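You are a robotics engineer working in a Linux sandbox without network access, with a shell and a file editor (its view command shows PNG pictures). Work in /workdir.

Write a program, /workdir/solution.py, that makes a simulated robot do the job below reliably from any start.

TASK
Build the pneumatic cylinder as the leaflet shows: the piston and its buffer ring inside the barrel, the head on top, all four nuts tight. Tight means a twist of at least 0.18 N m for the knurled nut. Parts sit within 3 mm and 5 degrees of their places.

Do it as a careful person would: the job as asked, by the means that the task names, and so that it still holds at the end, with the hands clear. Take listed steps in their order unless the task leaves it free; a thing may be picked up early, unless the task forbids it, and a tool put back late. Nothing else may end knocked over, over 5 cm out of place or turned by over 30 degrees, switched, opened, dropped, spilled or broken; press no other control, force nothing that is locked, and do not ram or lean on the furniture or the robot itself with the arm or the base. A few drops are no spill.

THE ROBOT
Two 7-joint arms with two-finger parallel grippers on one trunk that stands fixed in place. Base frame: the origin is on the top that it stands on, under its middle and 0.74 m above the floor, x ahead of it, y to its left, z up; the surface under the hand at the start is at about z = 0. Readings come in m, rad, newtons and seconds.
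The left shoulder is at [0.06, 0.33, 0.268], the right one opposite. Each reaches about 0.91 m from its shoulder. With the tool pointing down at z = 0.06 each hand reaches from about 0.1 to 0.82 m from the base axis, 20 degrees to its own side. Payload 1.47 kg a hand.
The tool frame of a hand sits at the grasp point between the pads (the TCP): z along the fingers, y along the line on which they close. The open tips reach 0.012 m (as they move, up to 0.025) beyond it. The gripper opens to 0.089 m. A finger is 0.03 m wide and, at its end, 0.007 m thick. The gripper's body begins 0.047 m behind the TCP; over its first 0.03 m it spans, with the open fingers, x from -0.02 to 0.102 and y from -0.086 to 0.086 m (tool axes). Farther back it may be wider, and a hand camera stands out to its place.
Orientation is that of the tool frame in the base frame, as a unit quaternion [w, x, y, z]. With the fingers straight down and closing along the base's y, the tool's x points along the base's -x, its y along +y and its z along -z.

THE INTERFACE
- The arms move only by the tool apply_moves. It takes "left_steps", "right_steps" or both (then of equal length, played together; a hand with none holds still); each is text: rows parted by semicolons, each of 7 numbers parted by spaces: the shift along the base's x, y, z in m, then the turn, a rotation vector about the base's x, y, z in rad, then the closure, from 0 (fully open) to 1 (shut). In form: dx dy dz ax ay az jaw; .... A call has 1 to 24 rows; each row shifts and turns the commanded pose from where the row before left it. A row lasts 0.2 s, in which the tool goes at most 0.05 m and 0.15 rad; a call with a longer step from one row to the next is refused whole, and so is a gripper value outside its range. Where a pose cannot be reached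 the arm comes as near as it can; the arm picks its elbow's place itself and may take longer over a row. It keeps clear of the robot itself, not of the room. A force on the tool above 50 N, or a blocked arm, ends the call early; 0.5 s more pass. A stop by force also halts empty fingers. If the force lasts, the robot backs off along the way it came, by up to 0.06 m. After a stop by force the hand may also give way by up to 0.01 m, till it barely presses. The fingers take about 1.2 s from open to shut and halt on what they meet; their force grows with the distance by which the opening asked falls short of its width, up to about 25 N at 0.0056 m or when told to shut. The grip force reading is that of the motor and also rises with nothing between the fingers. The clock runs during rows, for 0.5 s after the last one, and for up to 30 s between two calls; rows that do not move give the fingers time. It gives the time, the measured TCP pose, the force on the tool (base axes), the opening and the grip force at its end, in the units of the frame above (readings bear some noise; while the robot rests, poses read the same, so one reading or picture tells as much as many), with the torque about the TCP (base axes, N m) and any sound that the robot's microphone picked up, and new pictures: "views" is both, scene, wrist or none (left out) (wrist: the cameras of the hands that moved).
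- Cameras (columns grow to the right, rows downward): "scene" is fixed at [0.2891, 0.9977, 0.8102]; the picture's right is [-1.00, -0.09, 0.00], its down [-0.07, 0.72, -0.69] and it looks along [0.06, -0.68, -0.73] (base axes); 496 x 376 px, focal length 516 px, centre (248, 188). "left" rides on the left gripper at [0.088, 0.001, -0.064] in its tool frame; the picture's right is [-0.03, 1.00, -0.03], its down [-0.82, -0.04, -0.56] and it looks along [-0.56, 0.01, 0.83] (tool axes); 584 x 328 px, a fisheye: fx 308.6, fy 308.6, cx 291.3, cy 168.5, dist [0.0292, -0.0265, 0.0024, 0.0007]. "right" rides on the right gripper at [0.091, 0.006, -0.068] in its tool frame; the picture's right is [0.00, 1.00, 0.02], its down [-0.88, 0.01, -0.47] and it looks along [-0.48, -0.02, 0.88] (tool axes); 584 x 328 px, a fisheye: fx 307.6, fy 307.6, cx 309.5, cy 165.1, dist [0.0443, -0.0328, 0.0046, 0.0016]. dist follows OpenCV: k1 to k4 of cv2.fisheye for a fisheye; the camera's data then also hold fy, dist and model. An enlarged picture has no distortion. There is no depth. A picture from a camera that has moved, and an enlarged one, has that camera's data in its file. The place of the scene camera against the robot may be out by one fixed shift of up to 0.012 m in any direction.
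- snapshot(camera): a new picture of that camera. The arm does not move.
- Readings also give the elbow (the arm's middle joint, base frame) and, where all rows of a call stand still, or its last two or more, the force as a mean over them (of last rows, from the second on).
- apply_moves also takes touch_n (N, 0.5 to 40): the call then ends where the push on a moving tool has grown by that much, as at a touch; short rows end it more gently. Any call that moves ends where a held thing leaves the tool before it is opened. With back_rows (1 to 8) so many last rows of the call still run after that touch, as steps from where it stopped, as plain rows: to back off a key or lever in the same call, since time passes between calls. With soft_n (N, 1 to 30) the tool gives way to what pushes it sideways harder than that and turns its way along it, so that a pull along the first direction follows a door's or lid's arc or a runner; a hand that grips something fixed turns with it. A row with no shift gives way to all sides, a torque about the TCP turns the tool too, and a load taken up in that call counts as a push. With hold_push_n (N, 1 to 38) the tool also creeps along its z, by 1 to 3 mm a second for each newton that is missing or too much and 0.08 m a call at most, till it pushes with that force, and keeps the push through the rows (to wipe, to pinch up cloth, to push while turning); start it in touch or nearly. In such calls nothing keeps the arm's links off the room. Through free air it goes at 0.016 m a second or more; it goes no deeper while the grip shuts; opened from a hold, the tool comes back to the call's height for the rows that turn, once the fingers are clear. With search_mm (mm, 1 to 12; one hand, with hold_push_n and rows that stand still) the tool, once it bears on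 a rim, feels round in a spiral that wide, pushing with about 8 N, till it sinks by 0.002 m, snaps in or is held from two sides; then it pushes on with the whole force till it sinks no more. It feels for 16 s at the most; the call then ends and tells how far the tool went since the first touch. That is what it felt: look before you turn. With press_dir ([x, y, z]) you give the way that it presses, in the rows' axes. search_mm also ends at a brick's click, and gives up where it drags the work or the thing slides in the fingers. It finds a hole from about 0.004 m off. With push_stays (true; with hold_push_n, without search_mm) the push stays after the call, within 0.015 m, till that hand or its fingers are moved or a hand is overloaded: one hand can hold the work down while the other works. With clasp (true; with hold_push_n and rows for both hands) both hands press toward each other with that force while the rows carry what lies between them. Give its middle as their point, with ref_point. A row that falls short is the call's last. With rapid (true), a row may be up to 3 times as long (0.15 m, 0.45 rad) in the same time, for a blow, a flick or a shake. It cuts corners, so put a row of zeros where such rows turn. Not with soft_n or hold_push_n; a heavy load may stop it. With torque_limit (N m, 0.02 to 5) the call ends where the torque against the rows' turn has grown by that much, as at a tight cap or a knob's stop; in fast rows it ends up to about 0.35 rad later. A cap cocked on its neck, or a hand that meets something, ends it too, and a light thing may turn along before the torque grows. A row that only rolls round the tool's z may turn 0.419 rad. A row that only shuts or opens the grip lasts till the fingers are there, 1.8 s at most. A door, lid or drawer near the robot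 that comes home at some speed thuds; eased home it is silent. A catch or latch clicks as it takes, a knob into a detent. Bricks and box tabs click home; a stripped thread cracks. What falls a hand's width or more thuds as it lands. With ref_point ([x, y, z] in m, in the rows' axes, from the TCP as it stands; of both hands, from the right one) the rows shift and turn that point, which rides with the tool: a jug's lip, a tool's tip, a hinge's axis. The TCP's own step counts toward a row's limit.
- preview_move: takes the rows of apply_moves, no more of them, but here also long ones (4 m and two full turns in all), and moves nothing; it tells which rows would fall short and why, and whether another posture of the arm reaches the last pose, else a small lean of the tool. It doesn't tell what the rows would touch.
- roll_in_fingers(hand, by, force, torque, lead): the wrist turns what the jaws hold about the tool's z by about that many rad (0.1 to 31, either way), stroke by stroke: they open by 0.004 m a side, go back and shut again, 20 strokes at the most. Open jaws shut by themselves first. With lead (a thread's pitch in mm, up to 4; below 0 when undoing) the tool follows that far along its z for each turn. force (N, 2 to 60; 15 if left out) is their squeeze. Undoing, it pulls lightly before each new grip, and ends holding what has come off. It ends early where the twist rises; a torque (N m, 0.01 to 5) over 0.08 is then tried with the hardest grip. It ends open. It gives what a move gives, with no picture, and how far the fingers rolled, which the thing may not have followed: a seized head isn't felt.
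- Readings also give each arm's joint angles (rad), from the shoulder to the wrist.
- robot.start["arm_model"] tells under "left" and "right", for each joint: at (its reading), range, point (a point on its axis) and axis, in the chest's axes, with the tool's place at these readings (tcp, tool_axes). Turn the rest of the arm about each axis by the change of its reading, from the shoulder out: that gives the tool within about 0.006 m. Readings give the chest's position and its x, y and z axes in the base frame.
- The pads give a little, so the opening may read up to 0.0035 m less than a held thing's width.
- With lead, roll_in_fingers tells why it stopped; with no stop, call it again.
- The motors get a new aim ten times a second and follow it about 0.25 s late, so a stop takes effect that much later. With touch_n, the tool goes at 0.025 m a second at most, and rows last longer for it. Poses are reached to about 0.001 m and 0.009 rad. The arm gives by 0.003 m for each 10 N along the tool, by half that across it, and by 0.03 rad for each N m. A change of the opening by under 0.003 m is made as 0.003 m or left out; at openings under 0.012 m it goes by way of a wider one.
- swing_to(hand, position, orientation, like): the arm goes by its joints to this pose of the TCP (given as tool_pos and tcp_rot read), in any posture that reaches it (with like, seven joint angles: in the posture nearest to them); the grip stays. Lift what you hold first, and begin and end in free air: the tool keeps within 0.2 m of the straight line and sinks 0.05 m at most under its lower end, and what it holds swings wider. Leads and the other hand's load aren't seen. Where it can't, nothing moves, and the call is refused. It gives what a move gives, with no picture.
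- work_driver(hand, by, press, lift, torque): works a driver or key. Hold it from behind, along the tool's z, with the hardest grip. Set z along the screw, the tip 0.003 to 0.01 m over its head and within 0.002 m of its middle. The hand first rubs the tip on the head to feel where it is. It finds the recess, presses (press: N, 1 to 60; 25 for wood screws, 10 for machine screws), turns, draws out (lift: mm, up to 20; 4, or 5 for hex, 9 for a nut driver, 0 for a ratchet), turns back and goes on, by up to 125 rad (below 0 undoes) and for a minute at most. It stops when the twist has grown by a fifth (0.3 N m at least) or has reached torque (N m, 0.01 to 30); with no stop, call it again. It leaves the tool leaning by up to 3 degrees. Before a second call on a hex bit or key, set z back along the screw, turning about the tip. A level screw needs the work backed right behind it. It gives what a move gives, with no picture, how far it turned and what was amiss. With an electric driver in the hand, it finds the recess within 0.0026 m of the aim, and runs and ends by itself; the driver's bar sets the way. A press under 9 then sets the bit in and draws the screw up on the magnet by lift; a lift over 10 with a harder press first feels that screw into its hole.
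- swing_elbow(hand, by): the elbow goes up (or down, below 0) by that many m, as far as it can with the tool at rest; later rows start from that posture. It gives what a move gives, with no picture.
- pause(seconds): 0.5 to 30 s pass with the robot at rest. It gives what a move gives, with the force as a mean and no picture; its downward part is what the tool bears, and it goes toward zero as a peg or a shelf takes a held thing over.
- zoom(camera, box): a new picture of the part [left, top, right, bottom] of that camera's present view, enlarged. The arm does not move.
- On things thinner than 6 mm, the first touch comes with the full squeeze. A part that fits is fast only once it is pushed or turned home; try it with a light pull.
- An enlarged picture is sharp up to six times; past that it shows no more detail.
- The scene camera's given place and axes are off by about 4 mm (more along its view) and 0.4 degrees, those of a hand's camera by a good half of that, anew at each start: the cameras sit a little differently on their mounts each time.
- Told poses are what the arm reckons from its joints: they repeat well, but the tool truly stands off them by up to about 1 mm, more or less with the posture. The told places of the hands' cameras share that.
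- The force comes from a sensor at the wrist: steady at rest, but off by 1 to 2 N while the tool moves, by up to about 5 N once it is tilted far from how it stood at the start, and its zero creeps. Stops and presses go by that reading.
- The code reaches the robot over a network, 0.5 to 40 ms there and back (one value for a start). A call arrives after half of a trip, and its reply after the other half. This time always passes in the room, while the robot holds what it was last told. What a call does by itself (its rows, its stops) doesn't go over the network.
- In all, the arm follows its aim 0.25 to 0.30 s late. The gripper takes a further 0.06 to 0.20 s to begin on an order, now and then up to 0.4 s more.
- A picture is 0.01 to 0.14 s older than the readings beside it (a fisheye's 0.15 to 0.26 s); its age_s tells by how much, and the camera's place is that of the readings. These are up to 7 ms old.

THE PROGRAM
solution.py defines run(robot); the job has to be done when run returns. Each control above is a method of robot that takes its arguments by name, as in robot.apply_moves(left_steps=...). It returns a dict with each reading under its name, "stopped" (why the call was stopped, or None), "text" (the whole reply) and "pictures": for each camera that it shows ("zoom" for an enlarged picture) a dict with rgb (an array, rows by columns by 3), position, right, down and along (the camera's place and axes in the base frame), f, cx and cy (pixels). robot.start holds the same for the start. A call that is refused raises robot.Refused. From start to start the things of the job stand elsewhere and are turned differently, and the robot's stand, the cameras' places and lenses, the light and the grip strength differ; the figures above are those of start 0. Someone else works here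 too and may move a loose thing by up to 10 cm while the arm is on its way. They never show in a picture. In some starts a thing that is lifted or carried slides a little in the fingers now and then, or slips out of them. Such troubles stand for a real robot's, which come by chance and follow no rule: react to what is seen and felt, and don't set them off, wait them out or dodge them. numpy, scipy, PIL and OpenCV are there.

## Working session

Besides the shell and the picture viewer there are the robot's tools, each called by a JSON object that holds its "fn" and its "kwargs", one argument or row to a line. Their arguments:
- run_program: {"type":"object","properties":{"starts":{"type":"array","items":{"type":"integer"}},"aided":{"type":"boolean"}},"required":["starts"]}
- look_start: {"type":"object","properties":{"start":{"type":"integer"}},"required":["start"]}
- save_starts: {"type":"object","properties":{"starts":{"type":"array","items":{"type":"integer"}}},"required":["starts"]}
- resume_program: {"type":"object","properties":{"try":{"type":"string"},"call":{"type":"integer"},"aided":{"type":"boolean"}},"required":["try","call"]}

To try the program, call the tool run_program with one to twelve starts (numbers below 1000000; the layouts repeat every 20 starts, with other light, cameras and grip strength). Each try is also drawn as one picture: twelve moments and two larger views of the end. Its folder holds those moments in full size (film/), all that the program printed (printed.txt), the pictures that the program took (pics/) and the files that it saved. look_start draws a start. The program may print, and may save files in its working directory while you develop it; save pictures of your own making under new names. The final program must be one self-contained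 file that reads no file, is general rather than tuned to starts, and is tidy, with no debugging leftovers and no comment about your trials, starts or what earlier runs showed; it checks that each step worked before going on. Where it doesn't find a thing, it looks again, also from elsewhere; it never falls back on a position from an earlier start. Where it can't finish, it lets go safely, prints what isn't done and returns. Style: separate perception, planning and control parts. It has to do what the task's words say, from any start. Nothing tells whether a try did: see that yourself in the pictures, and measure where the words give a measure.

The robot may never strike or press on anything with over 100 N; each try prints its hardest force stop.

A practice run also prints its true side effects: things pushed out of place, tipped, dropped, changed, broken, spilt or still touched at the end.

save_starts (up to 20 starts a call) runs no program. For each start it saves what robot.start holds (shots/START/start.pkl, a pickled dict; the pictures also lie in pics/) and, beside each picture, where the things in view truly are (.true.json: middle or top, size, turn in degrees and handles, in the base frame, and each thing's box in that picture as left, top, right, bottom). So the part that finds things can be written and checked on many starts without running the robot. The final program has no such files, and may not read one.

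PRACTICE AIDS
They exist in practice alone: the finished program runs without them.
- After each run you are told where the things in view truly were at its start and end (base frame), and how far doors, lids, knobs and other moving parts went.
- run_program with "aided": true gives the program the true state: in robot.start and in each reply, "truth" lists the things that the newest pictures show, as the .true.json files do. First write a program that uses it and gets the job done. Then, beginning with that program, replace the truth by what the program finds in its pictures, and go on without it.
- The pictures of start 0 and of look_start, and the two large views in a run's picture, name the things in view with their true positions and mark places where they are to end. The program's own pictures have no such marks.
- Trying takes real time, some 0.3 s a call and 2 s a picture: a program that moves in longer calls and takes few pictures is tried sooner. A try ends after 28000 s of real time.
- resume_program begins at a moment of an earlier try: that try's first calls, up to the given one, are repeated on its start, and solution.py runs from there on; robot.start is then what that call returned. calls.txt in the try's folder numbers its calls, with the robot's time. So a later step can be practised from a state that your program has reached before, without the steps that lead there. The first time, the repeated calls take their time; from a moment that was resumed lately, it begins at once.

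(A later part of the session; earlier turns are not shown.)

```bash
cd /workdir/dev; cat src/e_planning.py
```

```text
# ======================================================================================
# Planning
# ======================================================================================

# How a part is taken: its width there, the grip's distance from its axis, the grip's height
# and how far the tips reach past it (mm), and the steps of the grip round the axis (degrees).
GRIPS = {"base": (60, 27, 96, 14, 90), "barrel": (48, 0, 58, 12, 15), "piston": (12, 0, 90, 14, 15),
         "ring": (30, 0, 9, 4.5, 15), "head": (28, 0, 25, 6, 15), "nut": (25.8, 0, 20, 7, 15)}
FALLEN_GRIPS = {**GRIPS, "barrel": (48, 0, 38, 12, 15), "head": (72, 0, 11, 7, 90)}
# These parts are too heavy for the pads to keep them from swinging till they hang straight.
HEAVY = ("base", "piston")
CYLINDER_GRIP = (72, 0, 98, 12, 90)
PITCHES = (0, -0.3, 0.3, -0.6, 0.6, 0.97, 1.13)
MARGINS = np.array([0.02, 0.012, 0.007, 0.003])
CRAMP = np.array([0, 0.25, 0.7, 1.6])
HOPELESS = 20
# The longest roll of one row, and how far the wrist may be wound up by rolls.
ROLL, TWIST_RANGE = 0.415, 2.3
# Where a hand holds the base down by its foot, and how far it leans out to leave the nuts free.
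FOOT_END, LEAN = np.array([50, 0, 5]) * MM, 0.8

# A rough grasp serves only to get a fallen part out of a narrow place.
Grasp = namedtuple("Grasp", "thing pose width opening point cost rough")


def tool_axes(heading, pitch=0.0):
    """A hand that points down, with its camera towards the heading and its tips pitched that way."""
    return rotation(heading * Z) @ np.diag([1.0, -1, -1]) @ rotation(pitch * Y)


def heading_of(pose):
    return bearing(pose.R[:, 1]) + np.pi / 2


def pitch_of(pose):
    return np.arctan2(pose.R[2, 0], -pose.R[2, 2])


def arm_bearing(hand, pose):
    return bearing(pose(-HAND_LENGTH * Z) - SHOULDERS[hand])


def twist_of(hand, pose, near=0.0):
    """How far the wrist is wound up from the middle of its range."""
    return near + wrap(heading_of(pose) - arm_bearing(hand, pose) - near)


def excess(value, easy, hard):
    """A cost that starts at the easy value, is 1 at the hard one and rises steeply beyond."""
    return np.maximum((value - easy) / (hard - easy), 0) ** 3


def reach_strain(hand, places, axes=-Z):
    """The cost of an arm that is stretched or folded; a leaning hand allows less folding."""
    stretch = norm(arm_joints(hand, places, axes)[1] - SHOULDERS[hand])
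    fold = norm((places - HAND_LENGTH * axes - SHOULDERS[hand])[..., :2])
    return (excess(stretch, 0.52, 0.62) + excess(stretch, 0.63, 0.64)
            + excess(stretch - 0.12 * (1 + axes[2]), 0.15, 0.12) + excess(fold, 0.27, 0.2))


def strain(hand, pose):
    return reach_strain(hand, pose.p, pose.axis) + excess(abs(twist_of(hand, pose)), 1.7, 2.55)


def step_between(start, end):
    return np.concatenate([end.p - start.p, rotation_vector(end.R @ start.R.T)])


def parking_pose(hand):
    return Pose((0.26, 0.52 * SIDES[hand], 0.42), tool_axes(0, 0.45))


@lru_cache(None)
def hand_points(gap):
    return np.concatenate([solid.surface(0.01) for solid in hand_solids(gap)])


def righting(thing, tool):
    """The pitch that stands a held thing up, or lays it on its side if it is upside down."""
    angle = np.arctan2(np.cross(thing.pose.axis, Z) @ tool.R[:, 1], thing.pose.axis[2])
    if abs(angle) > 2.9:
        angle = wrap(angle - np.pi) - np.copysign(np.pi, pitch_of(tool))
    return pitch_of(tool) + angle - np.copysign(np.pi / 2, angle) * (abs(angle) > 2)


def is_straight(thing, tool):
    """Whether a held thing stands upright in the middle of a hand that points down."""
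    aside = tool.local(thing.point(z=GRIPS[thing.kind][2]))[0]
    return thing.tilt < 0.3 and abs(righting(thing, tool)) < 0.07 and abs(aside) < 0.003


def proper_grips(thing):
    """Places, headings and widths at which level fingers take a thing as GRIPS tells."""
    grip = CYLINDER_GRIP if SEATS[3] in thing.fitted else (
        FALLEN_GRIPS if thing.tilt > 0.3 else GRIPS)[thing.kind]
    width, offset, height, bite = np.array(grip[:4]) * MM * thing.scale
    for spin in np.radians(np.arange(0, 360, grip[4])):
        closing = thing.pose.R @ level(spin + np.pi / 2)
        for side in (1, -1) if offset else (1,):
            if abs(closing[2]) < 0.1:
                place = thing.pose(offset * level(spin) + height * Z)
                yield place, bearing(closing) + side * np.pi / 2, width, bite


def rough_grips(thing):
    """Places, headings and widths at which the fingers go round the bulk of a fallen thing."""
    middle = thing.point(z=marker_height(thing))
    for heading in bearing(thing.pose.axis) + np.arange(24 * (thing.tilt > 0.3)) * np.pi / 12:
        along, across, _ = ((thing.points - middle) @ rotation(heading * Z)).T
        across = across[abs(along) < 0.02]
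        place = middle + (across.min() + across.max()) / 2 * level(heading + np.pi / 2)
        if np.ptp(across) < FULL_GAP - 0.008:
            yield place, heading, np.ptp(across), 0.008


def grasps(thing, bench):
    """The ways to take a resting thing."""
    for rough, grips in enumerate((proper_grips(thing), rough_grips(thing))):
        for (place, heading, width, bite), pitch in itertools.product(grips, PITCHES):
            depth = min(bite, place[2] - bench - (0.0045 if pitch else 0.003))
            point = np.array([-0.008 * np.sign(pitch), 0, fingertip(width) - depth])
            pose = Pose(place, tool_axes(heading, pitch)) @ Pose(-point)
            cost = 2 * abs(pitch) + 2 * bool(pitch) + rough * (5.5 + 40 * width)
            if rough or thing.kind in HEAVY or -0.65 < righting(thing, pose) < 1.2:
                for slack, extra in ((0.018, 0), (0.009, 0.3)):
                    yield Grasp(thing, pose, width, min(width + slack, FULL_GAP), point,
                                cost + extra, rough)


def seating_poses(load, seated):
    """The poses of the hand that put its load where the seated part is."""
    inverse = load.pose.inverse()
    if load.kind != "head":
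        inverse = Pose(R=rotation(-heading_of(inverse) * Z)) @ inverse
    return [seated.pose @ Pose(R=rotation(spin * Z)) @ inverse
            for spin in np.radians(np.arange(0, 360, 30 if load.kind == "nut" else 90))]


def steadying_poses(base, scale):
    """The poses of a shut hand whose tips bear on the end of the foot."""
    for side in (1, -1):
        axes = tool_axes(bearing(base.R[:, 0]) + side * np.pi / 2) @ rotation(side * LEAN * X)
        yield Pose(base(FOOT_END * scale), axes) @ Pose((0, -0.005 * side, -fingertip(0)))


def forearm(hand, places, axis):
    """Points along the arm, from the elbow to the hand."""
    return np.vstack([*np.linspace(*arm_joints(hand, places, axis), 6), places - HAND_LENGTH * axis])


def steadying_cost(planner, pose, base):
    """How awkward it is for one hand to hold the base down while the other works on the nuts."""
    holder, worker = planner.hand, OTHER[planner.hand]
    if strain(holder, pose) > 5:
        return np.inf
    nuts = base(np.array([place for _, place in NUT_SEATS]) * MM) + 0.04 * Z
    apart = forearm(holder, pose.p, pose.axis)[:, None] - forearm(worker, nuts, -Z)
    return (planner.cost(pose, hand_points(0)) + reach_strain(worker, nuts).max()
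            + excess(norm(apart[..., :2]).min(), 0.21, 0.17))


def place_costs(places, thing, scene):
    """How awkward places on the bench are for work on the thing with either hand."""
    def room(solids, height):
        return np.min([solid.distance(places + height * Z) for solid in solids], 0)

    footprint = 0.065 * thing.scale if thing.kind == "base" else min(thing.radius, 0.05)
    return (sum(reach_strain(hand, places + 0.2 * Z)
                + excess(norm((places - SHOULDERS[hand])[..., :2]), 0.31, 0.25) for hand in SIDES)
            + excess(room(scene.surroundings(thing) + TRUNK, 0.01) - footprint, 0.07, 0.035)
            + excess(room(scene.furniture + TRUNK, 0.22), 0.19, 0.13)
            + 2 * norm(places[..., :2] - (0.28, 0)))


def free_places(thing, scene, count):
    """The best places to put a thing down, with their costs."""
    places = plane_grid((0.1, 0.5), (-0.3, 0.301), 0.02).reshape(-1, 3) + scene.bench * Z
    costs = place_costs(places, thing, scene)
    return [(costs[k], places[k]) for k in np.argsort(costs)[:count]]


def resting_poses(load, pitch, hull, scene, planner):
    """Poses of the hand that put its load on a free place, with their costs.

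    A load that is laid on its side needs room for the grasp that will stand it up.
    """
    for (cost, place), k in itertools.product(free_places(load, scene, 20), range(18)):
        pose = Pose(R=tool_axes(k * np.pi / 9, pitch))
        axis = pose.R @ load.pose.axis
        if axis[2] < 0.9:
            regrasp = Pose(place + 0.045 * Z, tool_axes(bearing(axis), -0.6))
            cost += min(planner.cost(regrasp, hand_points(0.07)), 5)
        yield cost, pose.shifted(place - (*pose(load.centre)[:2], pose(hull)[:, 2].min()))


def touching_pose(pose, load, tool):
    """A resting pose, tipped about the load's lowest edge till a heavy load hangs as it does now."""
    if load.kind not in HEAVY:
        return pose
    edge = load.points[np.argmin(tool(load.points)[:, 2])]
    return pose.turned(rotation((pitch_of(tool) - pitch_of(pose)) * pose.R[:, 1]), pose(edge))


def stations(base, places, planners):
    """Poses for the base at the places, each with the cost of working on it and holding it down."""
    yaws = bearing(base.pose.R[:, 0]) + np.arange(20) * np.pi / 10
    for cost, place in places:
        poses = [Pose(place, rotation(yaw * Z)) for yaw in yaws]
        holds = [min(steadying_cost(planner, hold, pose) for planner in planners
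                     for hold in steadying_poses(pose, base.scale)) for pose in poses]
        holds = np.minimum(holds, np.roll(holds, 10)).clip(max=3)
        yield from zip(cost + holds + 0.15 * (np.roll(holds, 1) + np.roll(holds, -1)), poses)


class Planner:
    """Rates poses and finds routes for one hand, on a map of how high the obstacles stand."""

    CELL, HEADROOM = 0.0025, 0.17
    GRID = plane_grid((-0.2, 0.9), (-0.85, 0.85), CELL)
    JOINT = 0.055 * unit(disc(50, (-50, 0)).surface(0.03))

    def __init__(self, hand, obstacles, overhead, bench):
        """What hangs overhead is in the way only above the height HEADROOM."""
        self.hand = hand
        below = np.maximum(self.height_map(obstacles), bench)
        self.heights = np.stack([below, np.maximum(below, self.height_map(overhead))])

    def ignore_overhead(self):
        """Leaves it to the robot to keep its arms apart, for where they are close already."""
        self.heights[1] = self.heights[0]

    def height_map(self, solids):
        """The tops of the solids as seen from far above, grown by each of the MARGINS."""
        sight = self.GRID.reshape(-1, 3) - 1000 * Z
        depth, _ = render(1000 * Z, unit(sight),
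                          [Solid(solid.pose, solid.half, None, solid.is_round) for solid in solids])
        tops = np.maximum(norm(sight) - depth, -1).reshape(self.GRID.shape[:2]).astype(np.float32)
        discs = [cv2.getStructuringElement(cv2.MORPH_ELLIPSE, (2 * round(margin / self.CELL) + 1,) * 2)
                 for margin in MARGINS]
        return np.stack([cv2.dilate(tops, shape) for shape in discs], -1) + MARGINS.astype(np.float32)

    def lifts(self, pose, hull):
        """How far the hand would have to rise from a pose to keep each of the MARGINS."""
        elbow, wrist = arm_joints(self.hand, pose.p, pose.axis)
        points = np.concatenate([pose(hull), *(np.linspace(wrist, elbow, 8)[:5, None] + self.JOINT)])
        cells = np.round((points - self.GRID[0, 0])[:, :2] / self.CELL).astype(int)
        i, j = np.clip(cells, 0, np.array(self.GRID.shape[:2]) - 1).T
        return (self.heights[1 * (points[:, 2] > self.HEADROOM), i, j] - points[:, 2:]).max(0)

    def cramp(self, pose, hull):
        return np.where(self.lifts(pose, hull) <= MM, CRAMP, np.inf).min()

    def cost(self, pose, hull):
        cost = strain(self.hand, pose)
        return cost + self.cramp(pose, hull) if cost < HOPELESS else np.inf

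    def routes(self, start, twist, goal, hull, heights):
        """Lists of poses that lead up, across and down to the goal, best first.

        The hand points straight down during the middle of a long turn.
        """
        first, last = np.array([
            [*pose.p[:2], height, arm_bearing(self.hand, pose) + twist_of(self.hand, pose, near)]
            for pose, height, near in zip((start, goal), heights, (twist, 0))])
        change, pitches = last - first, np.array([pitch_of(start), pitch_of(goal)])
        easing = 0.8 / max(abs(change[3]), 0.8)
        turn = abs(change[3]) + abs(pitches).max()
        share = np.linspace(0, 1, 3 * int(min(max(norm(change[:2]) / 0.03, turn / 0.27) + 1, 18)) + 1)
        options = []
        for bow, turning in itertools.product((0, -0.15, 0.15, -0.3, 0.3, -0.5, 0.5),
                                              ((0, 1), (0, 0.4), (0.3, 0.7), (0.6, 1))):
            places = (first[:3] + np.outer(share, change[:3])
                      + np.outer(bow * np.sin(np.pi * share), np.cross(Z, change[:3])))
            track = [Pose(place, tool_axes(first[3] + done * change[3],
                                           pitches @ ramp(np.array([done, 1 - done]), easing, 0)))
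                     for place, done in zip(places, ramp(share, *turning))]
            cost, route = self.raised(track, start, goal, hull)
            options.append((cost + 0.1 * (turning != (0, 1)), route))
        return [route for cost, route in sorted(options, key=lambda entry: entry[0]) if cost < HOPELESS]

    def raised(self, track, start, goal, hull):
        """A track made into a route over the obstacles, with its cost.

        Only near its ends may the route pass things more closely than by the widest margin.
        """
        lifts = np.array([self.lifts(pose, hull) for pose in track]) + MARGINS[0] - MARGINS
        midway = [min(norm((pose.p - end.p)[:2]) for end in (start, goal)) > 0.07 for pose in track]
        options = []
        for needed in lifts.T:
            needed = maximum_filter1d(np.where(midway, lifts[:, 0], needed).clip(0), 7)
            rise = np.minimum(np.maximum.accumulate(needed), np.maximum.accumulate(needed[::-1])[::-1])
            route = [pose.shifted(lift * Z) for pose, lift in zip(track[::3], rise[::3])] + [goal]
            cramp = np.where(lifts <= rise[:, None], CRAMP, np.inf).min(1)
            length = norm(np.diff([pose.p for pose in [start] + route], axis=0)).sum()
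            strains = [strain(self.hand, pose) for pose in route]
            effort = np.mean(strains[1:]) + max(strains) - max(strains[0], strains[-1])
            options.append((length + effort + cramp.mean() + 0.3 * cramp.max(), route))
        return min(options, key=lambda entry: entry[0])

    def free_sweep(self, pose, hull):
        """How far the hand can turn clockwise from a pose."""
        def is_free(angle):
            return self.cramp(pose.turned(rotation(-angle * Z), pose.p), hull) <= CRAMP[1]

        angles = np.arange(0, twist_of(self.hand, pose) + TWIST_RANGE, ROLL)
        return max(itertools.takewhile(is_free, angles), default=0)

    def turning_cost(self, pose, hull):
        return self.cost(pose, hull) + 5 / (self.free_sweep(pose, hull) + 0.1)
```

```bash
cd /workdir/dev; cat src/f_control.py
```

```text
# ======================================================================================
# Control
# ======================================================================================

STILL = np.zeros(6)
# Joint angles near which an arm is far from all its limits.
EASY_POSTURE = [0.0, -0.9, 0.0, 2.3, 0.0, 1.4, 0.0]
# How far the arm gives under a push (m per N).
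GIVE = 0.0003
# The torque (N m) at which a nut is snug, and a turn that leaves it well short of that.
SNUG, FREE_RUN = 0.12, 24

# A turn of the hand on a nut: where it starts, how far it goes, and the opening on the way back.
Stroke = namedtuple("Stroke", "start sweep opening")


class Mishap(Exception):
    """A step that did not go as planned."""


def split(step, stride):
    """A shift and turn cut into equal rows."""
    count = int(np.ceil(max(norm(step[:3]) / stride, norm(step[3:]) / 0.14) - 1e-3))
    return [step / max(count, 1)] * count


def rolls(angle, stride):
    """A turn about the vertical cut into equal rows."""
    count = int(np.ceil(abs(angle) / stride - 0.05))
    return [np.append(STILL[:3], np.clip(angle / max(count, 1), -stride, stride) * Z)] * count


class Arm:
    """One arm with its gripper and camera; both arms share the robot's latest readings."""

    def __init__(self, robot, hand, readings):
        self.robot, self.hand, self.readings = robot, hand, readings
        self.opening = FULL_GAP
        self.load = self.grasp = None
        self.way_out = None
        self.lens = robot.start["pictures"][hand]
        self.told_mount = self.pose.inverse() @ told_pose(self.lens)
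        self.mount_error = Pose()

    def reading(self, name):
        return np.array(self.readings[f"{self.hand}_{name}"])

    @property
    def pose(self):
        axes = Rotation.from_quat(np.roll(self.reading("tcp_rot"), -1)).as_matrix()
        return Pose(self.reading("tool_pos"), axes)

    @property
    def gap(self):
        return float(self.reading("finger_gap"))

    @property
    def push(self):
        return self.reading("contact_force")[2]

    @property
    def twist(self):
        return SIDES[self.hand] * self.reading("joint angles")[6]

    @property
    def drift(self):
        """How far the shoulder and the upper arm have crept round against each other."""
        return np.ptp(self.reading("joint angles")[[0, 2]])

    @property
    def leans(self):
        return abs(self.pose.R[2, 1]) > 0.05

    @property
    def busy(self):
        return bool(self.load or self.way_out)

    @property
    def held(self):
        return self.load.at(self.pose @ self.load.pose)

    @property
    def hull(self):
        """Points on the hand and its load, with room for the fingers to let go."""
        if not self.load:
            return hand_points(self.gap)
        return np.concatenate([hand_points(min(self.gap + 0.008, FULL_GAP)), self.load.points])

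    def solids_at(self, pose):
        return link_solids(self.hand, pose) + [solid.placed(pose) for solid in hand_solids(self.gap)]

    def rows(self, steps, openings):
        return {f"{self.hand}_steps": ";".join(
            " ".join(f"{value:.6f}" for value in (*step, 1 - min(opening / FULL_GAP, 1)))
            for step, opening in zip(steps, openings))}

    def play(self, steps, openings=None, **options):
        """Runs the rows, and tells whether something stopped them."""
        openings = openings or [self.opening] * len(steps)
        for first in range(0, len(steps), 24):
            rows = self.rows(steps[first:first + 24], openings[first:])
            self.readings.update(self.robot.apply_moves(**rows, **options))
            self.opening = openings[-1]
            if self.load and self.gap < self.grasp.width - 0.005:
                kind, self.load, self.way_out = self.load.kind, None, (0.2 * Z, Z)
                raise Mishap(f"the {kind} slipped out of the fingers")
            if self.readings["stopped"]:
                return True
        return False

    def legs(self, poses):
        return [step_between(*pair) for pair in zip([self.pose] + poses, poses)]

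    def can_follow(self, poses):
        reply = self.robot.preview_move(**self.rows(self.legs(poses), itertools.repeat(self.opening)))
        return "fall short" not in reply["text"]

    def follow(self, route):
        """Goes along a route, with a short rest at its two sharp corners and at its end."""
        up, *across, down = (split(leg, 0.03 if self.load else 0.045) for leg in self.legs(route))
        stopped = self.play(up + [STILL] + sum(across, []) + [STILL] + down + [STILL])
        error = step_between(self.pose, route[-1])
        if stopped or norm(error[:3]) > 0.006 or norm(error[3:]) > 0.05:
            raise Mishap(f"the {self.hand} arm was held up on its way")

    def swing_to(self, goal):
        """Rises and goes to the goal by the joints, which also undoes an awkward posture."""
        if self.pose.p[2] < goal.p[2] - 0.02:
            self.shift((goal.p[2] - self.pose.p[2]) * Z)
        self.readings.update(self.robot.swing_to(
            hand=self.hand, position=goal.p.tolist(), like=EASY_POSTURE,
            orientation=np.roll(Rotation.from_matrix(goal.R).as_quat(), 1).tolist()))

    def settle(self, target, point=(0, 0, 0)):
        """Brings a point of the hand onto its place as exactly as the arm's coarse steps allow."""
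        for _ in range(3):
            turn = step_between(self.pose, target)[3:]
            turn *= abs(turn) > 0.0058
            shift = target(point) - self.pose.turned(rotation(turn), self.pose.p)(point)
            shift *= abs(shift) > np.array([0.65, 0.65, 1.5]) * MM
            self.play(split(np.concatenate([shift, turn]), 0.02))

    def shift(self, offset):
        self.play(split(np.append(offset, STILL[3:]), 0.025) + [STILL])

    def feel(self, offset, force, slow=0.004):
        """Moves by the offset, slowly at the end, and tells whether it touched something."""
        way = np.append(unit(offset), STILL[3:])
        slow = min(norm(offset), slow)
        return self.play(split(way * (norm(offset) - slow), 0.005) + split(way * slow, 0.0012),
                         touch_n=force)

    def lower_to(self, target, force, overshoot=0.0):
        """Feels its way straight down, and tells how far above the target it ends."""
        self.feel((target.p[2] - overshoot - self.pose.p[2]) * Z, force, overshoot + 0.004)
        return self.pose.p[2] - target.p[2]

    def insert(self, target, slack, guided):
        """Lowers the load onto its seat, and tells whether it may be let go there.

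        Over the last, guided stretch it is pushed firmly. Above that a touch is taken for a rim,
        and the hand feels round for the opening.
        """
        rim = np.inf
        while (above := self.lower_to(target, 4, 0.006)) > max(slack, guided):
            if above > rim - 0.005:
                return False
            rim = above
            self.play([STILL], hold_push_n=8, search_mm=4)
        if guided:
            self.lower_to(target, 28, 0.011)
        return guided > 0 or above > -0.0045

    def set_opening(self, opening):
        if abs(opening - self.opening) > MM:
            self.play([STILL], [opening])

    def shut_on(self, width, rough=False):
        """Shuts the fingers, and tells whether something of that width is between them."""
        self.set_opening(0)
        return (0.008 if rough else width - 0.004) < self.gap < width + 0.0025 + 0.003 * rough

    def lift(self):
        """Lifts the load off the bench; a heavy one is first tipped till it hangs under the grip."""
        held, grip = self.held, self.pose(self.grasp.point)
        if held.kind in HEAVY and not self.grasp.rough:
            hanging = held.at(held.pose.turned(swing(unit(held.point(z=12) - grip), -Z), grip))
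            edge = np.argmin(hanging.points[:, 2])
            self.load = hanging.at(self.pose.inverse() @ hanging.pose)
            self.shift(held.points[edge] - hanging.points[edge])
        self.shift(0.015 * Z)

    def let_go(self):
        """Opens the fingers a little, if they hold something, and withdraws."""
        self.load = None
        if self.gap > self.opening + 0.003:
            self.set_opening(self.gap + 0.007)
        self.withdraw()

    def withdraw(self):
        """Leaves a narrow place the way it came in."""
        if self.way_out:
            end, way = self.way_out
            self.way_out = None
            if self.leans:
                self.shift(0.012 * Z)
            turn = step_between(self.pose, Pose(R=tool_axes(heading_of(self.pose))))[3:]
            step = np.append(max((end - self.pose.p) @ way, 0) * way, turn * self.leans)
            self.play(split(step, 0.025) + [STILL])

    def hold_down(self, target):
        """Leans over to the target and keeps pressing on it; tells whether it bears there."""
        above = target.shifted(0.008 * Z)
        if self.play(split(step_between(self.pose, above), 0.01), touch_n=8):
            return False
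        self.settle(above)
        if abs(self.lower_to(target, 4, 0.007)) > 0.003:
            return False
        self.play([STILL] * 5, hold_push_n=18, press_dir=[0, 0, -1], push_stays=True)
        return True

    def turn_since(self, start):
        """How far the hand has turned clockwise from a pose."""
        return (heading_of(start) - heading_of(self.pose) + 0.5) % (2 * np.pi) - 0.5

    def screw(self, stroke, angle, torque, stride=ROLL):
        """Turns a nut by an angle; gives the turn after which it bore the torque, else infinity."""
        for done in np.arange(0, angle - 0.1, stroke.sweep):
            sag = stroke.start.p[2] - self.pose.p[2] + GIVE * self.push
            back = rolls(self.turn_since(stroke.start), ROLL)
            regrip = back and [STILL, np.append(sag * (abs(sag) > MM) * Z, STILL[3:]), *back]
            turn = [STILL] + rolls(-min(stroke.sweep, angle - done), stride)
            openings = [stroke.opening] * len(regrip) + [0] * len(turn)
            stopped = self.play(regrip + turn, openings, torque_limit=torque)
            if self.gap < stroke.opening - 0.009:
                raise Mishap("the fingers missed the nut")
            if stopped and "torque" in self.readings["stopped"]:
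                return done + self.turn_since(stroke.start)
        return np.inf

    def start_thread(self, stroke, tare):
        """Turns the nut in the hand part way down its rod, if it catches and resists a light pull."""
        first = max(stroke.sweep, 3.3)
        self.screw(stroke, first, SNUG)
        for _ in range(4):
            if self.push < tare - 2:
                self.screw(stroke, FREE_RUN - first, SNUG)
                return True
            self.shift(1.1 * MM * Z)
        return False

    def snapshot(self):
        return self.robot.snapshot(camera=self.hand)["pictures"][self.hand]

    def zoom(self, point, radius):
        """An enlarged picture of a ball round a point."""
        camera = Camera(self.lens, self.pose @ self.told_mount)
        half = camera.focal * np.arctan2(radius, norm(point - camera.pose.p))
        middle = np.clip(camera.project(point), 10, camera.size - 10)
        corners = np.clip([middle - half, middle + half], 0, camera.size).astype(int)
        return self.robot.zoom(camera=self.hand, box=corners.ravel().tolist())["pictures"]["zoom"]

    def calibrate(self):
        """Finds from the open fingers how the camera truly sits on the hand."""
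        data = self.zoom(self.pose.p, 0.064)
        told = self.pose.inverse() @ told_pose(data)
        true, quality = mounting(told, [Picture(data, told, [])], self.gap)
        if quality > PLAUSIBLE:
            self.mount_error = told.inverse() @ true
        return quality > PLAUSIBLE + 0.2
```

```bash
cd /workdir/dev; cat src/g_job.py
```

```text
# ======================================================================================
# The job
# ======================================================================================

# Rounds of places (x, y to the hand's own side, pitch) from which the hands look at the bench.
SURVEYS = (((0.34, 0.52, 0.35), (0.42, 0.22, 0.5), (0.30, 0.15, 0.15)),
           ((0.20, 0.60, 0.25), (0.48, 0.48, 0.6), (0.37, 0.14, 0.0)))
SURVEY_HEIGHT = 0.42
# An empty hand travels at least this high, so that it clears parts that someone has moved.
CRUISING_HEIGHT = 0.185
# Heights on the cylinder (mm): where the fingertips hold a nut, and where the ring is let go,
# which is when the fingers reach the barrel.
NUT_GRIP_HEIGHT, RING_RELEASE_HEIGHT = 121.2, 87.5
CROSSWISE = NUT_SEATS[::2] + NUT_SEATS[1::2]
# The torques of the rounds of tightening (N m). They come down, since the pads of a weak grip
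# slip early, yet stay above the 0.18 N m that counts as tight.
TIGHT = (0.27, 0.255, 0.24, 0.225, 0.21, 0.2, 0.2, 0.2)
# How far the hand may turn on a nut that stands firm, before the pads bite.
WIND_UP = 0.6
PATIENCE = 15

# A pose for a hand, the pose in free air from which it is reached, and what it is for.
Option = namedtuple("Option", "cost arm pose entry purpose", defaults=[None])


class Job:
    def __init__(self, robot):
        readings = dict(robot.start)
        self.troubles = Mishap, robot.Refused
        self.arms = [Arm(robot, hand, readings) for hand in SIDES]
        self.scene = Scene()
        self.setbacks = 0
        self.chosen, self.shunned = [], []

    # ---- Getting about ----

    def other(self, arm):
        return self.arms[arm is self.arms[0]]

    @property
    def carrier(self):
        return next((arm for arm in self.arms if arm.load), None)

    def planner(self, arm, obstacles, parked=True):
        """A planner for one arm, with the other arm parked or where it is now."""
        other = self.other(arm)
        pose = parking_pose(other.hand) if parked and not other.busy else other.pose
        hand = [solid.placed(pose) for solid in hand_solids(other.gap)]
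        shoulder = disc(120, (190, 345), at=SHOULDERS[other.hand][:2] / MM)
        return Planner(arm.hand, obstacles + TRUNK + hand * other.busy,
                       link_solids(other.hand, pose) + [shoulder] + hand, self.scene.bench)

    def travel(self, arm, goal, then=None):
        """Takes a hand to the goal, if it can get there and on to a further pose.

        A load is carried as low as the things in the way allow.
        """
        heights = np.array([arm.pose.p[2], goal.p[2]])
        floor = self.scene.bench + CRUISING_HEIGHT if self.scene.leaflet else SURVEY_HEIGHT
        heights = np.minimum(heights, heights.min()) if arm.load else np.maximum(heights, floor)
        planner = self.planner(arm, self.scene.surroundings(), parked=False)
        if planner.lifts(arm.pose, arm.hull)[-1] > 0.15:
            planner.ignore_overhead()
        for route in planner.routes(arm.pose, arm.twist, goal, arm.hull, heights)[:9:2]:
            if arm.can_follow(route + [then or goal]):
                arm.way_out = None
                arm.follow(route)
                return True
        return False

    def park(self, arm):
        goal = parking_pose(arm.hand)
        arrived = norm(step_between(arm.pose, goal)) < 0.03 or self.travel(arm, goal)
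        if not arrived or arm.drift > 0.4:
            arm.swing_to(goal)

    def reluctance(self, option):
        """The cost of an option, raised for each like one that has ended badly."""
        return option.cost + sum(
            option.arm is old.arm and np.trace(option.pose.R.T @ old.pose.R) > 2.85
            and norm(option.pose.p - old.pose.p) < 0.12 for old in self.shunned)

    def approach(self, options, aim):
        """Brings a hand to the entry of the best option that is in reach."""
        options = [option for option in options if option.cost < HOPELESS]
        for attempt in range(min(len(options), 15)):
            option = min(options, key=self.reluctance)
            arm = option.arm
            if not self.other(arm).busy:
                self.park(self.other(arm))
            if not arm.busy and arm.drift > (0.8 if attempt else 1.8):
                self.park(arm)
            if isinstance(option.purpose, Grasp):
                arm.set_opening(option.purpose.opening)
            if self.travel(arm, option.entry, option.pose):
                if option.entry is not option.pose:
                    arm.way_out = option.entry.p, unit(option.entry.p - option.pose.p)
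                self.chosen = [option]
                return option
            self.shunned.append(option)
            options = [other for other in options if other is not option]
        raise Mishap(f"no hand can reach {aim}")

    # ---- Looking ----

    def picture(self, arm, data):
        other = self.other(arm)
        robot = (TRUNK + other.solids_at(other.pose) + link_solids(arm.hand, arm.pose)
                 + [solid.placed(arm.pose) for solid in finger_solids(arm.gap)])
        return Picture(data, told_pose(data) @ arm.mount_error, robot)

    def close_up(self, arm, thing, border=0.012):
        return self.picture(arm, arm.zoom(thing.centre, thing.radius + border))

    def overviews(self):
        """A wide picture from each hand, in which a part that is held counts as the robot."""
        held = [arm.held for arm in self.arms if arm.load]
        self.scene.in_hand = held[0].kind if held else None
        pictures = [self.picture(arm, arm.snapshot()) for arm in self.arms]
        for picture in pictures:
            picture.robot_solids += [solid.padded() for solid in solids_of(held)]
        return pictures

    def views_of(self, thing, count, border=0.012):
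        """Close pictures of a thing from different sides."""
        options, pictures = [], []
        for arm in [arm for arm in self.arms if not arm.busy]:
            planner, hull = self.planner(arm, self.scene.surroundings()), arm.hull
            for k, back, height in itertools.product(range(12), (0.02, 0.1), (0.2, 0.28)):
                pose = Pose((*thing.centre[:2], self.scene.bench + height), tool_axes(k * np.pi / 6))
                pose = pose.shifted(back * pose.R[:, 0])
                cost = planner.cost(pose, hull) + 5 * (back + height) + norm(pose.p - arm.pose.p)
                options.append(Option(cost, arm, pose, pose))
        for _ in range(count):
            view = self.approach(options, f"a place from which to see the {thing.kind}")
            pictures.append(self.close_up(view.arm, thing, border))
            options = [option._replace(cost=option.cost + (option.arm is not view.arm)
                                       + 4 * max(option.pose.R[:, 0] @ view.pose.R[:, 0], 0))
                       for option in options]
        return pictures

    def survey(self, views):
        """Looks over the whole bench from above with both hands."""
        pictures, uncalibrated = [], [] if self.scene.leaflet else list(self.arms)
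        for x, y, pitch in views:
            for arm in sorted(self.arms, key=lambda arm: -SIDES[arm.hand] * arm.pose.p[1]):
                place = x, y * SIDES[arm.hand], SURVEY_HEIGHT
                if not arm.busy:
                    self.travel(arm, Pose(place, tool_axes(0, pitch)))
            uncalibrated = [arm for arm in uncalibrated if not arm.calibrate()]
            pictures += self.overviews()
        if not self.scene.leaflet:
            self.scene.leaflet, _ = find_leaflet(pictures, self.scene.bench)
            self.scene.bench = self.scene.leaflet.pose.p[2]
        self.scene.update(pictures)

    def take_stock(self, kind):
        """Searches the bench if any part is unaccounted for; one of this kind has to turn up."""
        for views in SURVEYS:
            if self.scene.incomplete:
                self.survey(views)
            for thing in [thing for thing in self.scene.doubtful if self.scene.missing(thing.kind)][:2]:
                with suppress(Mishap):
                    if self.scene.missing(thing.kind):
                        self.scene.update(self.views_of(thing, 2, 0.05))
        for wanted in (kind, "base"):
            if not self.scene.of_kind(wanted) and wanted != self.scene.in_hand:
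                raise Mishap(f"the {wanted} is nowhere to be seen")

    def locate(self, thing, pictures):
        """Measures where a thing stands."""
        seen = self.scene.measure(thing, pictures, self.carrier.held.solids if self.carrier else [])
        if not seen:
            raise Mishap(f"the {thing.kind} is not where it was")
        return seen

    def gauge(self):
        """Measures the base closely, which gives the bench's height and the size of the kit."""
        self.take_stock("base")
        pictures = self.views_of(self.scene.base, 3)
        gauged = self.scene.gauge(pictures, 0.006)
        self.locate(self.scene.base, pictures)
        return gauged

    def inspect(self):
        """Frees the hands and looks at the assembly from all round, to see what sits on it."""
        if not self.scene.base:
            self.take_stock("base")
        if self.carrier:
            self.set_down(self.carrier)
        pictures = self.views_of(self.scene.base, 3, 0.035)
        self.locate(self.scene.base, pictures)
        self.scene.review(pictures)
        self.setbacks = 0

    def check_load(self, arm):
        """Measures how the part sits in the fingers, and tells whether it hangs straight."""
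        held, quality = locate_held(arm.held, arm.pose, arm.pose(arm.grasp.point),
                                    self.close_up(arm, arm.held), self.scene.surroundings())
        if quality > 0.35:
            arm.load = held.at(arm.pose.inverse() @ held.pose)
        return is_straight(arm.held, arm.pose)

    # ---- Handling parts ----

    def grasp_options(self, kind):
        options = []
        for thing, arm in itertools.product(self.scene.of_kind(kind), self.arms):
            planner = self.planner(arm, self.scene.surroundings(thing))
            effort = norm(thing.centre - arm.pose.p) + (kind != "base") * min(
                reach_strain(arm.hand, self.scene.base.point(z=200)), 3)
            for grasp in grasps(thing, self.scene.bench):
                cost = grasp.cost + effort + planner.cost(grasp.pose, hand_points(grasp.opening))
                rise = thing.points[:, 2].max() + 0.055 - grasp.pose.p[2]
                options.append(Option(cost, arm, grasp.pose, grasp.pose.shifted(rise * Z), grasp))
        return options

    def pick(self, kind):
        """Picks up a part of this kind, unless a hand has it already, and gives that arm."""
        self.take_stock(kind)
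        if self.carrier:
            return self.carrier
        _, arm, pose, entry, grasp = self.approach(self.grasp_options(kind), f"the {kind}")
        self.scene.update(self.overviews(), keep=grasp.thing)
        thing = self.locate(grasp.thing, [self.close_up(arm, grasp.thing)])
        if not self.scene.base:
            raise Mishap("the base is not where it was")
        drift = thing.pose @ grasp.thing.pose.inverse()
        pose = Pose(R=tool_axes(heading_of(drift @ pose), pitch_of(pose)))
        pose = pose.shifted(drift(grasp.pose(grasp.point)) - pose(grasp.point))
        arm.settle(pose.shifted((entry.p[2] - pose.p[2]) * Z))
        if arm.lower_to(pose, 5) > 0.002:
            raise Mishap(f"the fingers met something on the way down to the {kind}")
        if not arm.shut_on(grasp.width, grasp.rough):
            arm.set_opening(grasp.opening)
            raise Mishap(f"the fingers missed the {kind}")
        centring = -arm.pose.local(pose(grasp.point))[1] * Y
        arm.load = thing.at((arm.pose.inverse() @ thing.pose).shifted(centring))
        arm.grasp = grasp._replace(width=min(grasp.width, arm.gap))
        self.scene.replace(thing, None)
        self.scene.in_hand = kind
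        if not self.scene.is_guided(thing):
            arm.lift()
        return arm

    def set_down(self, arm):
        """Stands the part in the hand on a place where both hands can get at it."""
        self.check_load(arm)
        planner, hull, options = self.planner(arm, self.scene.surroundings()), arm.hull, []
        if arm.load.kind == "base":
            poses = [(cost, pose @ arm.load.pose.inverse()) for cost, pose
                     in self.stations(arm.held, free_places(arm.load, self.scene, 50))]
        else:
            pitch = pitch_of(arm.pose) if arm.grasp.rough else righting(arm.held, arm.pose)
            poses = resting_poses(arm.load, np.clip(pitch, -0.7, 1.25), hull, self.scene, planner)
        for cost, pose in poses:
            touch = touching_pose(pose, arm.load, arm.pose)
            cost += (planner.cost(pose.shifted(2 * MM * Z), hull)
                     + norm(step_between(arm.pose, pose) * (2, 2, 0, 0, 0, 0.1)))
            options.append(Option(cost, arm, touch, touch.shifted(0.022 * Z), pose))
        _, _, touch, _, pose = self.approach(options, "a free place")
        if arm.lower_to(touch.shifted(3 * MM * Z), 5) > 0.012:
            raise Mishap(f"the {arm.load.kind} came down on something")
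        arm.play(split(step_between(touch, pose), 0.005), touch_n=8)
        arm.lower_to(pose, 6, 0.003)
        thing = arm.held
        if thing.tilt < 0.2:
            thing = thing.at(thing.pose.turned(swing(thing.pose.axis, Z), thing.pose.p))
        self.scene.in_hand = None
        thing = self.scene.replace(None, thing.resting_on(self.scene.bench))
        arm.way_out = (thing.points[:, 2].max() + 0.055) * Z, Z
        arm.let_go()
        self.locate(thing, [self.close_up(arm, thing)])

    def stations(self, base, places):
        planners = [self.planner(arm, self.scene.furniture) for arm in self.arms]
        return stations(base, places, planners)

    def station_base(self, tolerance=0.8):
        """Moves the base to where both hands can work on it, if it doesn't stand so already."""
        self.take_stock("base")
        if base := self.scene.base:
            here = place_costs(base.pose.p, base, self.scene), base.pose.p
            bar = next(self.stations(base, [here]))[0] - tolerance
            places = [entry for entry in free_places(base, self.scene, 50) if entry[0] < bar]
            if all(cost > bar for cost, _ in self.stations(base, places)):
                return True
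        self.set_down(self.pick("base"))
        return True

    def hover(self, arm, seat):
        """Brings the part in the hand exactly over its seat; tells whether it hangs straight."""
        base = self.scene.base
        if not is_straight(arm.held, arm.pose) or reach_strain(arm.hand, base.point(z=200)) > 6:
            return False
        rise = (base.points[:, 2].max() + 0.021 - base.point(*seat[1])[2]) * Z
        planner, hull = self.planner(arm, self.scene.surroundings(base)), arm.hull
        cost = planner.turning_cost if seat in NUT_SEATS else planner.cost
        self.approach([Option(cost(pose, hull) + 0.1 * norm(step_between(arm.pose, pose)[3:]),
                              arm, pose, pose.shifted(rise))
                       for pose in seating_poses(arm.load, base.seated(seat))], "the base")
        if not self.check_load(arm):
            return False
        self.locate(base, [self.close_up(arm, base)])
        arm.settle(self.seating_pose(arm, seat).shifted(rise - 0.008 * Z), arm.load.pose.p)
        return True

    def seating_pose(self, arm, seat):
        return min(seating_poses(arm.load, self.scene.base.seated(seat)),
                   key=lambda pose: norm(step_between(arm.pose, pose)[3:]))

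    def fit(self, seat):
        """Fetches a part and puts it on its seat, or else stands it up for a better grip."""
        kind = seat[0]
        release = (kind, (0, 0, RING_RELEASE_HEIGHT)) if kind == "ring" else seat
        arm = self.pick(kind)
        if not (self.scene.is_guided(arm.held) or self.hover(arm, release)):
            self.set_down(arm)
            return
        tare = arm.push
        if not arm.insert(self.seating_pose(arm, release), slack_of(kind),
                          GUIDED.get(kind, 0) * self.scene.scale):
            raise Mishap(f"the {kind} did not go down onto its seat")
        if kind == "nut" and not arm.start_thread(self.stroke(arm), tare):
            raise Mishap("the nut did not catch the thread")
        self.scene.in_hand = None
        self.scene.set_fitted(SEATS.index(seat) + 1)
        arm.let_go()
        pictures = [self.close_up(arm, self.scene.base)]
        self.locate(self.scene.base, pictures)
        if not self.scene.sits(seat, pictures):
            raise Mishap(f"the {kind} is not seen on its seat")
        self.setbacks = 0

    def assemble(self, count):
        """Works towards having so many parts on the base, and tells whether they are there."""
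        if self.setbacks > (2 if self.carrier else 0):
            self.inspect()
            if self.scene.fitted != SEATS[:4]:  # A head without nuts would come off in the hand.
                self.station_base(2.5)
        if len(self.scene.fitted) < count:
            self.fit(SEATS[len(self.scene.fitted)])
        return len(self.scene.fitted) >= count

    # ---- Screwing ----

    @property
    def nut_opening(self):
        return GRIPS["nut"][0] * MM * self.scene.scale + 0.0055

    def stroke(self, arm):
        """The longest stroke that a hand can make with the nut between its fingers."""
        planner = self.planner(arm, self.scene.surroundings(self.scene.base))
        sweep = planner.free_sweep(arm.pose, hand_points(self.nut_opening))
        return Stroke(arm.pose, max(sweep, ROLL), self.nut_opening)

    def straddle(self, arm, seat):
        """Lowers the open fingers round a nut that sits on its rod."""
        def grip_place():
            tips = self.scene.base.point(*seat[1][:2], NUT_GRIP_HEIGHT)
            return tips + fingertip(self.nut_opening) * Z

        arm.set_opening(self.nut_opening)
        planner = self.planner(arm, self.scene.surroundings(self.scene.base))
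        poses = [Pose(grip_place(), tool_axes(k * np.pi / 8)) for k in range(16)]
        axes = self.approach([Option(planner.turning_cost(pose, arm.hull), arm, pose,
                                     pose.shifted(0.04 * Z)) for pose in poses], "the nut").pose.R
        self.locate(self.scene.base, [self.close_up(arm, self.scene.base)])
        pose = Pose(grip_place(), axes)
        arm.settle(pose.shifted(0.022 * Z))
        if arm.lower_to(pose, 4) > 0.002:
            raise Mishap("the fingers met something on the way down to the nut")

    def steadying_options(self):
        base, options = self.scene.base, []
        for arm, turn in itertools.product(self.arms, (0, np.pi)):
            planner = self.planner(arm, self.scene.surroundings(base))
            end = base.pose @ Pose(R=rotation(turn * Z))
            for pose in steadying_poses(end, base.scale):
                entry = Pose(end((0.16, 0, 0.1)), tool_axes(heading_of(pose)))
                options.append(Option(steadying_cost(planner, pose, end), arm, pose, entry))
        return options

    def steady(self):
        """Holds the cylinder down by its foot, and gives the arm that does so."""
        for arm in self.arms:
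            arm.set_opening(min(arm.opening, 0.035))
        hold = self.approach(self.steadying_options(), "the foot of the base")
        hold.arm.set_opening(0)
        if not hold.arm.hold_down(hold.pose):
            raise Mishap("the fingers missed the foot of the base")
        return hold.arm

    def go_round(self, arm, angle, torque):
        """Turns each nut slowly; gives the most that one turned before it bore the torque."""
        turns = []
        for seat in CROSSWISE:
            self.straddle(arm, seat)
            turns.append(arm.screw(self.stroke(arm), angle, torque, angle / 22))
            arm.set_opening(self.nut_opening)
            arm.withdraw()
        return max(turns)

    def tighten(self):
        """Screws all nuts down and tight with one hand, while the other holds the cylinder.

        Each turns only a little at a time, so that the head stays level. As each slackens its
        neighbours, the hand goes round till all have stood firm twice in a row.
        """
        self.take_stock("base")
        if self.scene.base:
            self.locate(self.scene.base, self.views_of(self.scene.base, 1))
        if self.carrier or self.setbacks > 2 or min(
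                option.cost for option in self.steadying_options()) > 2:
            self.setbacks = 0
            self.set_down(self.pick("base"))
        arm, firm = self.other(self.steady()), 0
        if all(self.go_round(arm, 3.7, SNUG) == np.inf for _ in range(10)):
            raise Mishap("the nuts did not come down onto the head")
        for torque in TIGHT:
            firm = firm + 1 if self.go_round(arm, 1.6, torque) < WIND_UP else 0
            if firm == 2:
                self.retreat()
                return True
        raise Mishap("the nuts did not come tight")

    def verify(self):
        """Checks by eye that the head and the nuts are down in their places."""
        self.take_stock("base")
        pictures = self.views_of(self.scene.base, 2)
        self.locate(self.scene.base, pictures)
        for seat in SEATS[3:]:
            if self.scene.gap(seat, pictures) > 0.002:
                raise Mishap(f"the {seat[0]} is not seen down in its place")
        return True

    # ---- The whole job ----

    def retreat(self):
        """Brings the hands back into free air, the upper one first."""
        for arm in sorted(self.arms, key=lambda arm: -arm.pose.p[2]):
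            if arm.load:
                arm.withdraw()
            else:
                arm.let_go()
                if self.other(arm).way_out and not self.carrier:
                    self.park(arm)
                arm.set_opening(max(arm.opening, 0.05))

    def recover(self):
        self.setbacks += 1
        self.shunned += self.chosen
        self.retreat()
        if self.scene.leaflet:
            self.scene.update(self.overviews())

    def persist(self, step, *arguments):
        """Repeats a step until it tells that it is done."""
        self.shunned, reason = [], "a step made no headway"
        for _ in range(PATIENCE):
            try:
                if step(*arguments):
                    return
            except self.troubles as trouble:
                reason = str(trouble)
                print(f"Trying again: {reason}.")
                with suppress(*self.troubles):
                    self.recover()
        raise Mishap(reason)

    def build(self):
        self.persist(self.gauge)
        self.persist(self.station_base)
        for count in range(1, len(SEATS) + 1):
            self.persist(self.assemble, count)
        self.persist(self.tighten)
        self.persist(self.verify)

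    def leave(self):
        """Puts down whatever is still held, and takes both hands clear."""
        with suppress(*self.troubles):
            self.retreat()
            if self.carrier:
                self.set_down(self.carrier)
        for arm in self.arms:
            with suppress(*self.troubles):
                if arm.load:
                    arm.way_out = arm.pose.p + 0.06 * Z, Z
                    arm.feel((self.scene.bench - arm.pose.p[2]) * Z, 4)
                    arm.let_go()
                self.park(arm)


def run(robot):
    job = Job(robot)
    try:
        job.build()
        print("The cylinder is built and all four nuts are tight.")
    except Mishap as mishap:
        parts = ", ".join(kind for kind, _ in SEATS[len(job.scene.fitted):]) or "none"
        print(f"Not finished, as {mishap}. Parts not fitted: {parts}. The nuts are not proved tight.")
    finally:
        job.leave()
```

```bash
cd /workdir/dev; cat rep.py; cat ev.sh lg.sh; cat m4.py; cat build.py
```

```text
from load import *
exec(open('/workdir/dev/state.py').read())
from PIL import Image
class Run:
    def __init__(s,name):
        s.dir=glob.glob('/workdir/runs/'+name.replace(':','_start'))[0];R=pickle.load(open(s.dir+'/rec.pkl','rb'));s.R=R
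        s.calls={i+1+R['first']:c for i,c in enumerate(R['calls'])}
        files=[f for f in sorted(glob.glob(s.dir+'/pics/*.png'),key=lambda f:int(f.split('/')[-1].split('_')[0])) if '/000_' not in f]
        ns=[n for n,c in s.calls.items() if c['pics']];s.files=dict(zip(ns,files[len(files)-len(ns):] if len(files)>=len(ns) else files));s.npics=(len(ns),len(files))
    def data(s,n):
        d=dict(next(iter(s.calls[n]['pics'].values())))
        d['rgb']=cv2.imdecode(d['png'],1) if 'png' in d else np.array(Image.open(s.files[n]).convert('RGB'));return d
    def job(s,n,state=None):
        rd={}
        for k in sorted(s.calls):
            if k<=n and 't' in s.calls[k]['reply']: rd=s.calls[k]['reply']
        st=state or s.calls[n].get('state') or [m[2] for m in s.R['marks'] if m[0]<=n][-1]
        return set_state(types.SimpleNamespace(Refused=KeyError,start=s.calls[n].get('readings',rd)),st)
    def arm(s,job,n): return job.arms[s.calls[n]['kw']['camera']=='right']
    def pic(s,n):
        j=s.job(n);return j.picture(s.arm(j,n),s.data(n))
    def truth(s,n): return truth(s.calls[n]['reply'])
    def show(s,ns,cols=3,scale=.7):
        ims=[]
        for n in ns:
            im=np.ascontiguousarray(s.data(n)['rgb'][...,::-1]);cv2.putText(im,str(n),(3,16),0,.6,(0,255,255),1);ims.append(im)
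        mont(ims,cols,'/tmp/m.png',scale)
if __name__=='__main__': Run(sys.argv[1]).show(list(map(int,sys.argv[4:])),int(sys.argv[2]),float(sys.argv[3]))
#!/bin/bash
# ev.sh run [first] [lines]
awk -v a=${2:-0} '$1>=a' /workdir/runs/${1/:/_start}/log.txt | grep -E "DROP|MISHAP|recognise|perched|seat_gap|set_down|GONE|CHANGED|leant|SWING|search_mm|approach +the (barrel|piston|ring|head|nut)" | sed -E 's/ +/ /g; s/mv.*NOTE//; s/\.[0-9] ([-0-9yt])/ \1/g; s/recognise/rec/; s/score //' | awk '!/ rec / || $NF>0.3' | cut -c1-100 | head -${3:-14}
#!/bin/bash
# lg.sh run firstcall lastcall
awk -v a=$2 -v b=$3 '$1>=a && $1<=b' /workdir/runs/${1/:/_start}/log.txt | sed -E 's/STOP stopped in row ([0-9]+) \([a-z ]+\): (.{22}).*/STOP \1 \2/; s/ +/ /g' | cut -c1-${4:-165}
def main(rec):
    rng=np.random.default_rng(int(rec.start['pictures']['scene']['rgb'].sum()));todo=list(DROPS);follow=Arm.follow
    def f(self,route):
        if self.load and self.load.kind in todo and norm((route[-1].p-rec.job.scene.base.pose.p)[:2])<.06:
            kind=self.load.kind;todo.remove(kind);rows=sum((split(leg,.03) for leg in self.legs(route)),[])
            d=norm((self.pose.p+np.cumsum(rows,0)[:,:3]-route[-1].p)[:,:2]);u=rng.random()
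            n=int(np.argmax(d<(rng.uniform(.003,.1) if u<.65 else rng.uniform(.1,max(d[0],.11)))))+1
            self.play(rows[:n]+[STILL],[0]*(n-1)+[self.gap+.008]*2);rec.log('DROP',tstr(self.held),'dist %.0f'%(d[n-1]*1e3))
            self.load,self.way_out=None,(.2*Z,Z);raise Mishap('drop '+kind)
        follow(self,route)
    Arm.follow=f
    def build(self):
        self.persist(self.gauge);self.persist(self.station_base)
        for count in range(1,UPTO+1): self.persist(self.assemble,count)
    Job.build=build
    G=globals();G['print']=lambda *a,**k:builtins.print(*a,**k) if not str(a[0]).startswith('Trying') else 0
    ts=Job.take_stock;fails=[0]
    def t2(self,kind):
        try: ts(self,kind)
        except Mishap as m:
            fails[0]+=1
            if fails[0]>=LOST: rec.log('MISHAP',m);raise RuntimeError(str(m))
            raise
    Job.take_stock=t2
    try: _run(rec)
    except RuntimeError as e: print('ABORT',e)
DROPS=["barrel","piston","ring","head","nut","nut"];UPTO=6;PATIENCE=8;LOST=2;FREE_RUN=8
"""build.py final | dev [main.py] [run call]"""
import sys,glob,pickle
src=''.join(open(f).read() for f in sorted(glob.glob('/workdir/dev/src/*.py')))
if sys.argv[1]!='final':
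    src+='\n'+open('/workdir/dev/state.py').read()+'FIRST=%d\n'%(int(sys.argv[4]) if len(sys.argv)>4 else 0)+open('/workdir/dev/wrap.py').read()
    if len(sys.argv)>4:
        R=pickle.load(open('/workdir/runs/%s/rec.pkl'%sys.argv[3],'rb'));n=int(sys.argv[4])
        st=[m[2] for m in R['marks'] if m[0]==n] or [R['calls'][n-1-R['first']]['state']]
        src+='STATE=%r\n'%st[0]
    if len(sys.argv)>2: src+=open(sys.argv[2]).read()
open('/workdir/solution.py','w').write(src);compile(src,'s','exec');print(src.count('\n'),'lines')
import symtable,builtins
top=symtable.symtable(src,'s','exec');known={s.get_name() for s in top.get_symbols() if s.is_assigned() or s.is_imported() or s.is_namespace()}|set(dir(builtins))
used=set()
def walk(t):
    for s in t.get_symbols():
        if s.is_referenced() and (s.is_global() or t is top):
            used.add(s.get_name())
            if s.get_name() not in known: print('UNDEFINED',s.get_name(),'in',t.get_name())
    for c in t.get_children(): walk(c)
walk(top)
if sys.argv[1]=='final': print('unused:',known-used-set(dir(builtins)))
```

```bash
cd /workdir/dev; ./ev.sh 035:25 60 60
```

```text
70 122 > set_down
93 165 approach the barrel: right cost 0.36 pitch 0.00
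101 177 DROP barrel[336 -110 131 y32 t0.1] dist 30
101 177 MISHAP drop barrel
104 178 recheck CHANGED ring[304 -12 -8 y0 t0.0] moved -21 6 0.7
104 178 rec barrel[485 24 17 y-56 t90.0] 0.67
117 204 approach the barrel: right cost 10.40 pitch 0.00
124 212 > set_down
132 223 MISHAP the barrel is not where it was
134 223 rec barrel[404 54 17 y140 t89.7] 0.75
146 244 swing_to SWING [ 0.26 -0.52 0.419] gles: [-0.119, -1.072, -0.44, 2.302, -0.204, 1.436, -0.44
150 254 approach the barrel: right cost 3.50 pitch -0.60
157 262 > set_down
165 274 MISHAP the barrel is not where it was
167 274 rec barrel[338 101 -8 y0 t0.0] 0.41
176 292 swing_to SWING [ 0.26 -0.52 0.42] gles: [-0.119, -1.068, -0.44, 2.3, -0.204, 1.438, -0.445]
179 296 seat_gap barrel inf
179 296 find_perched barrel[333 -140 23 y95 t3.8] 0.28
```

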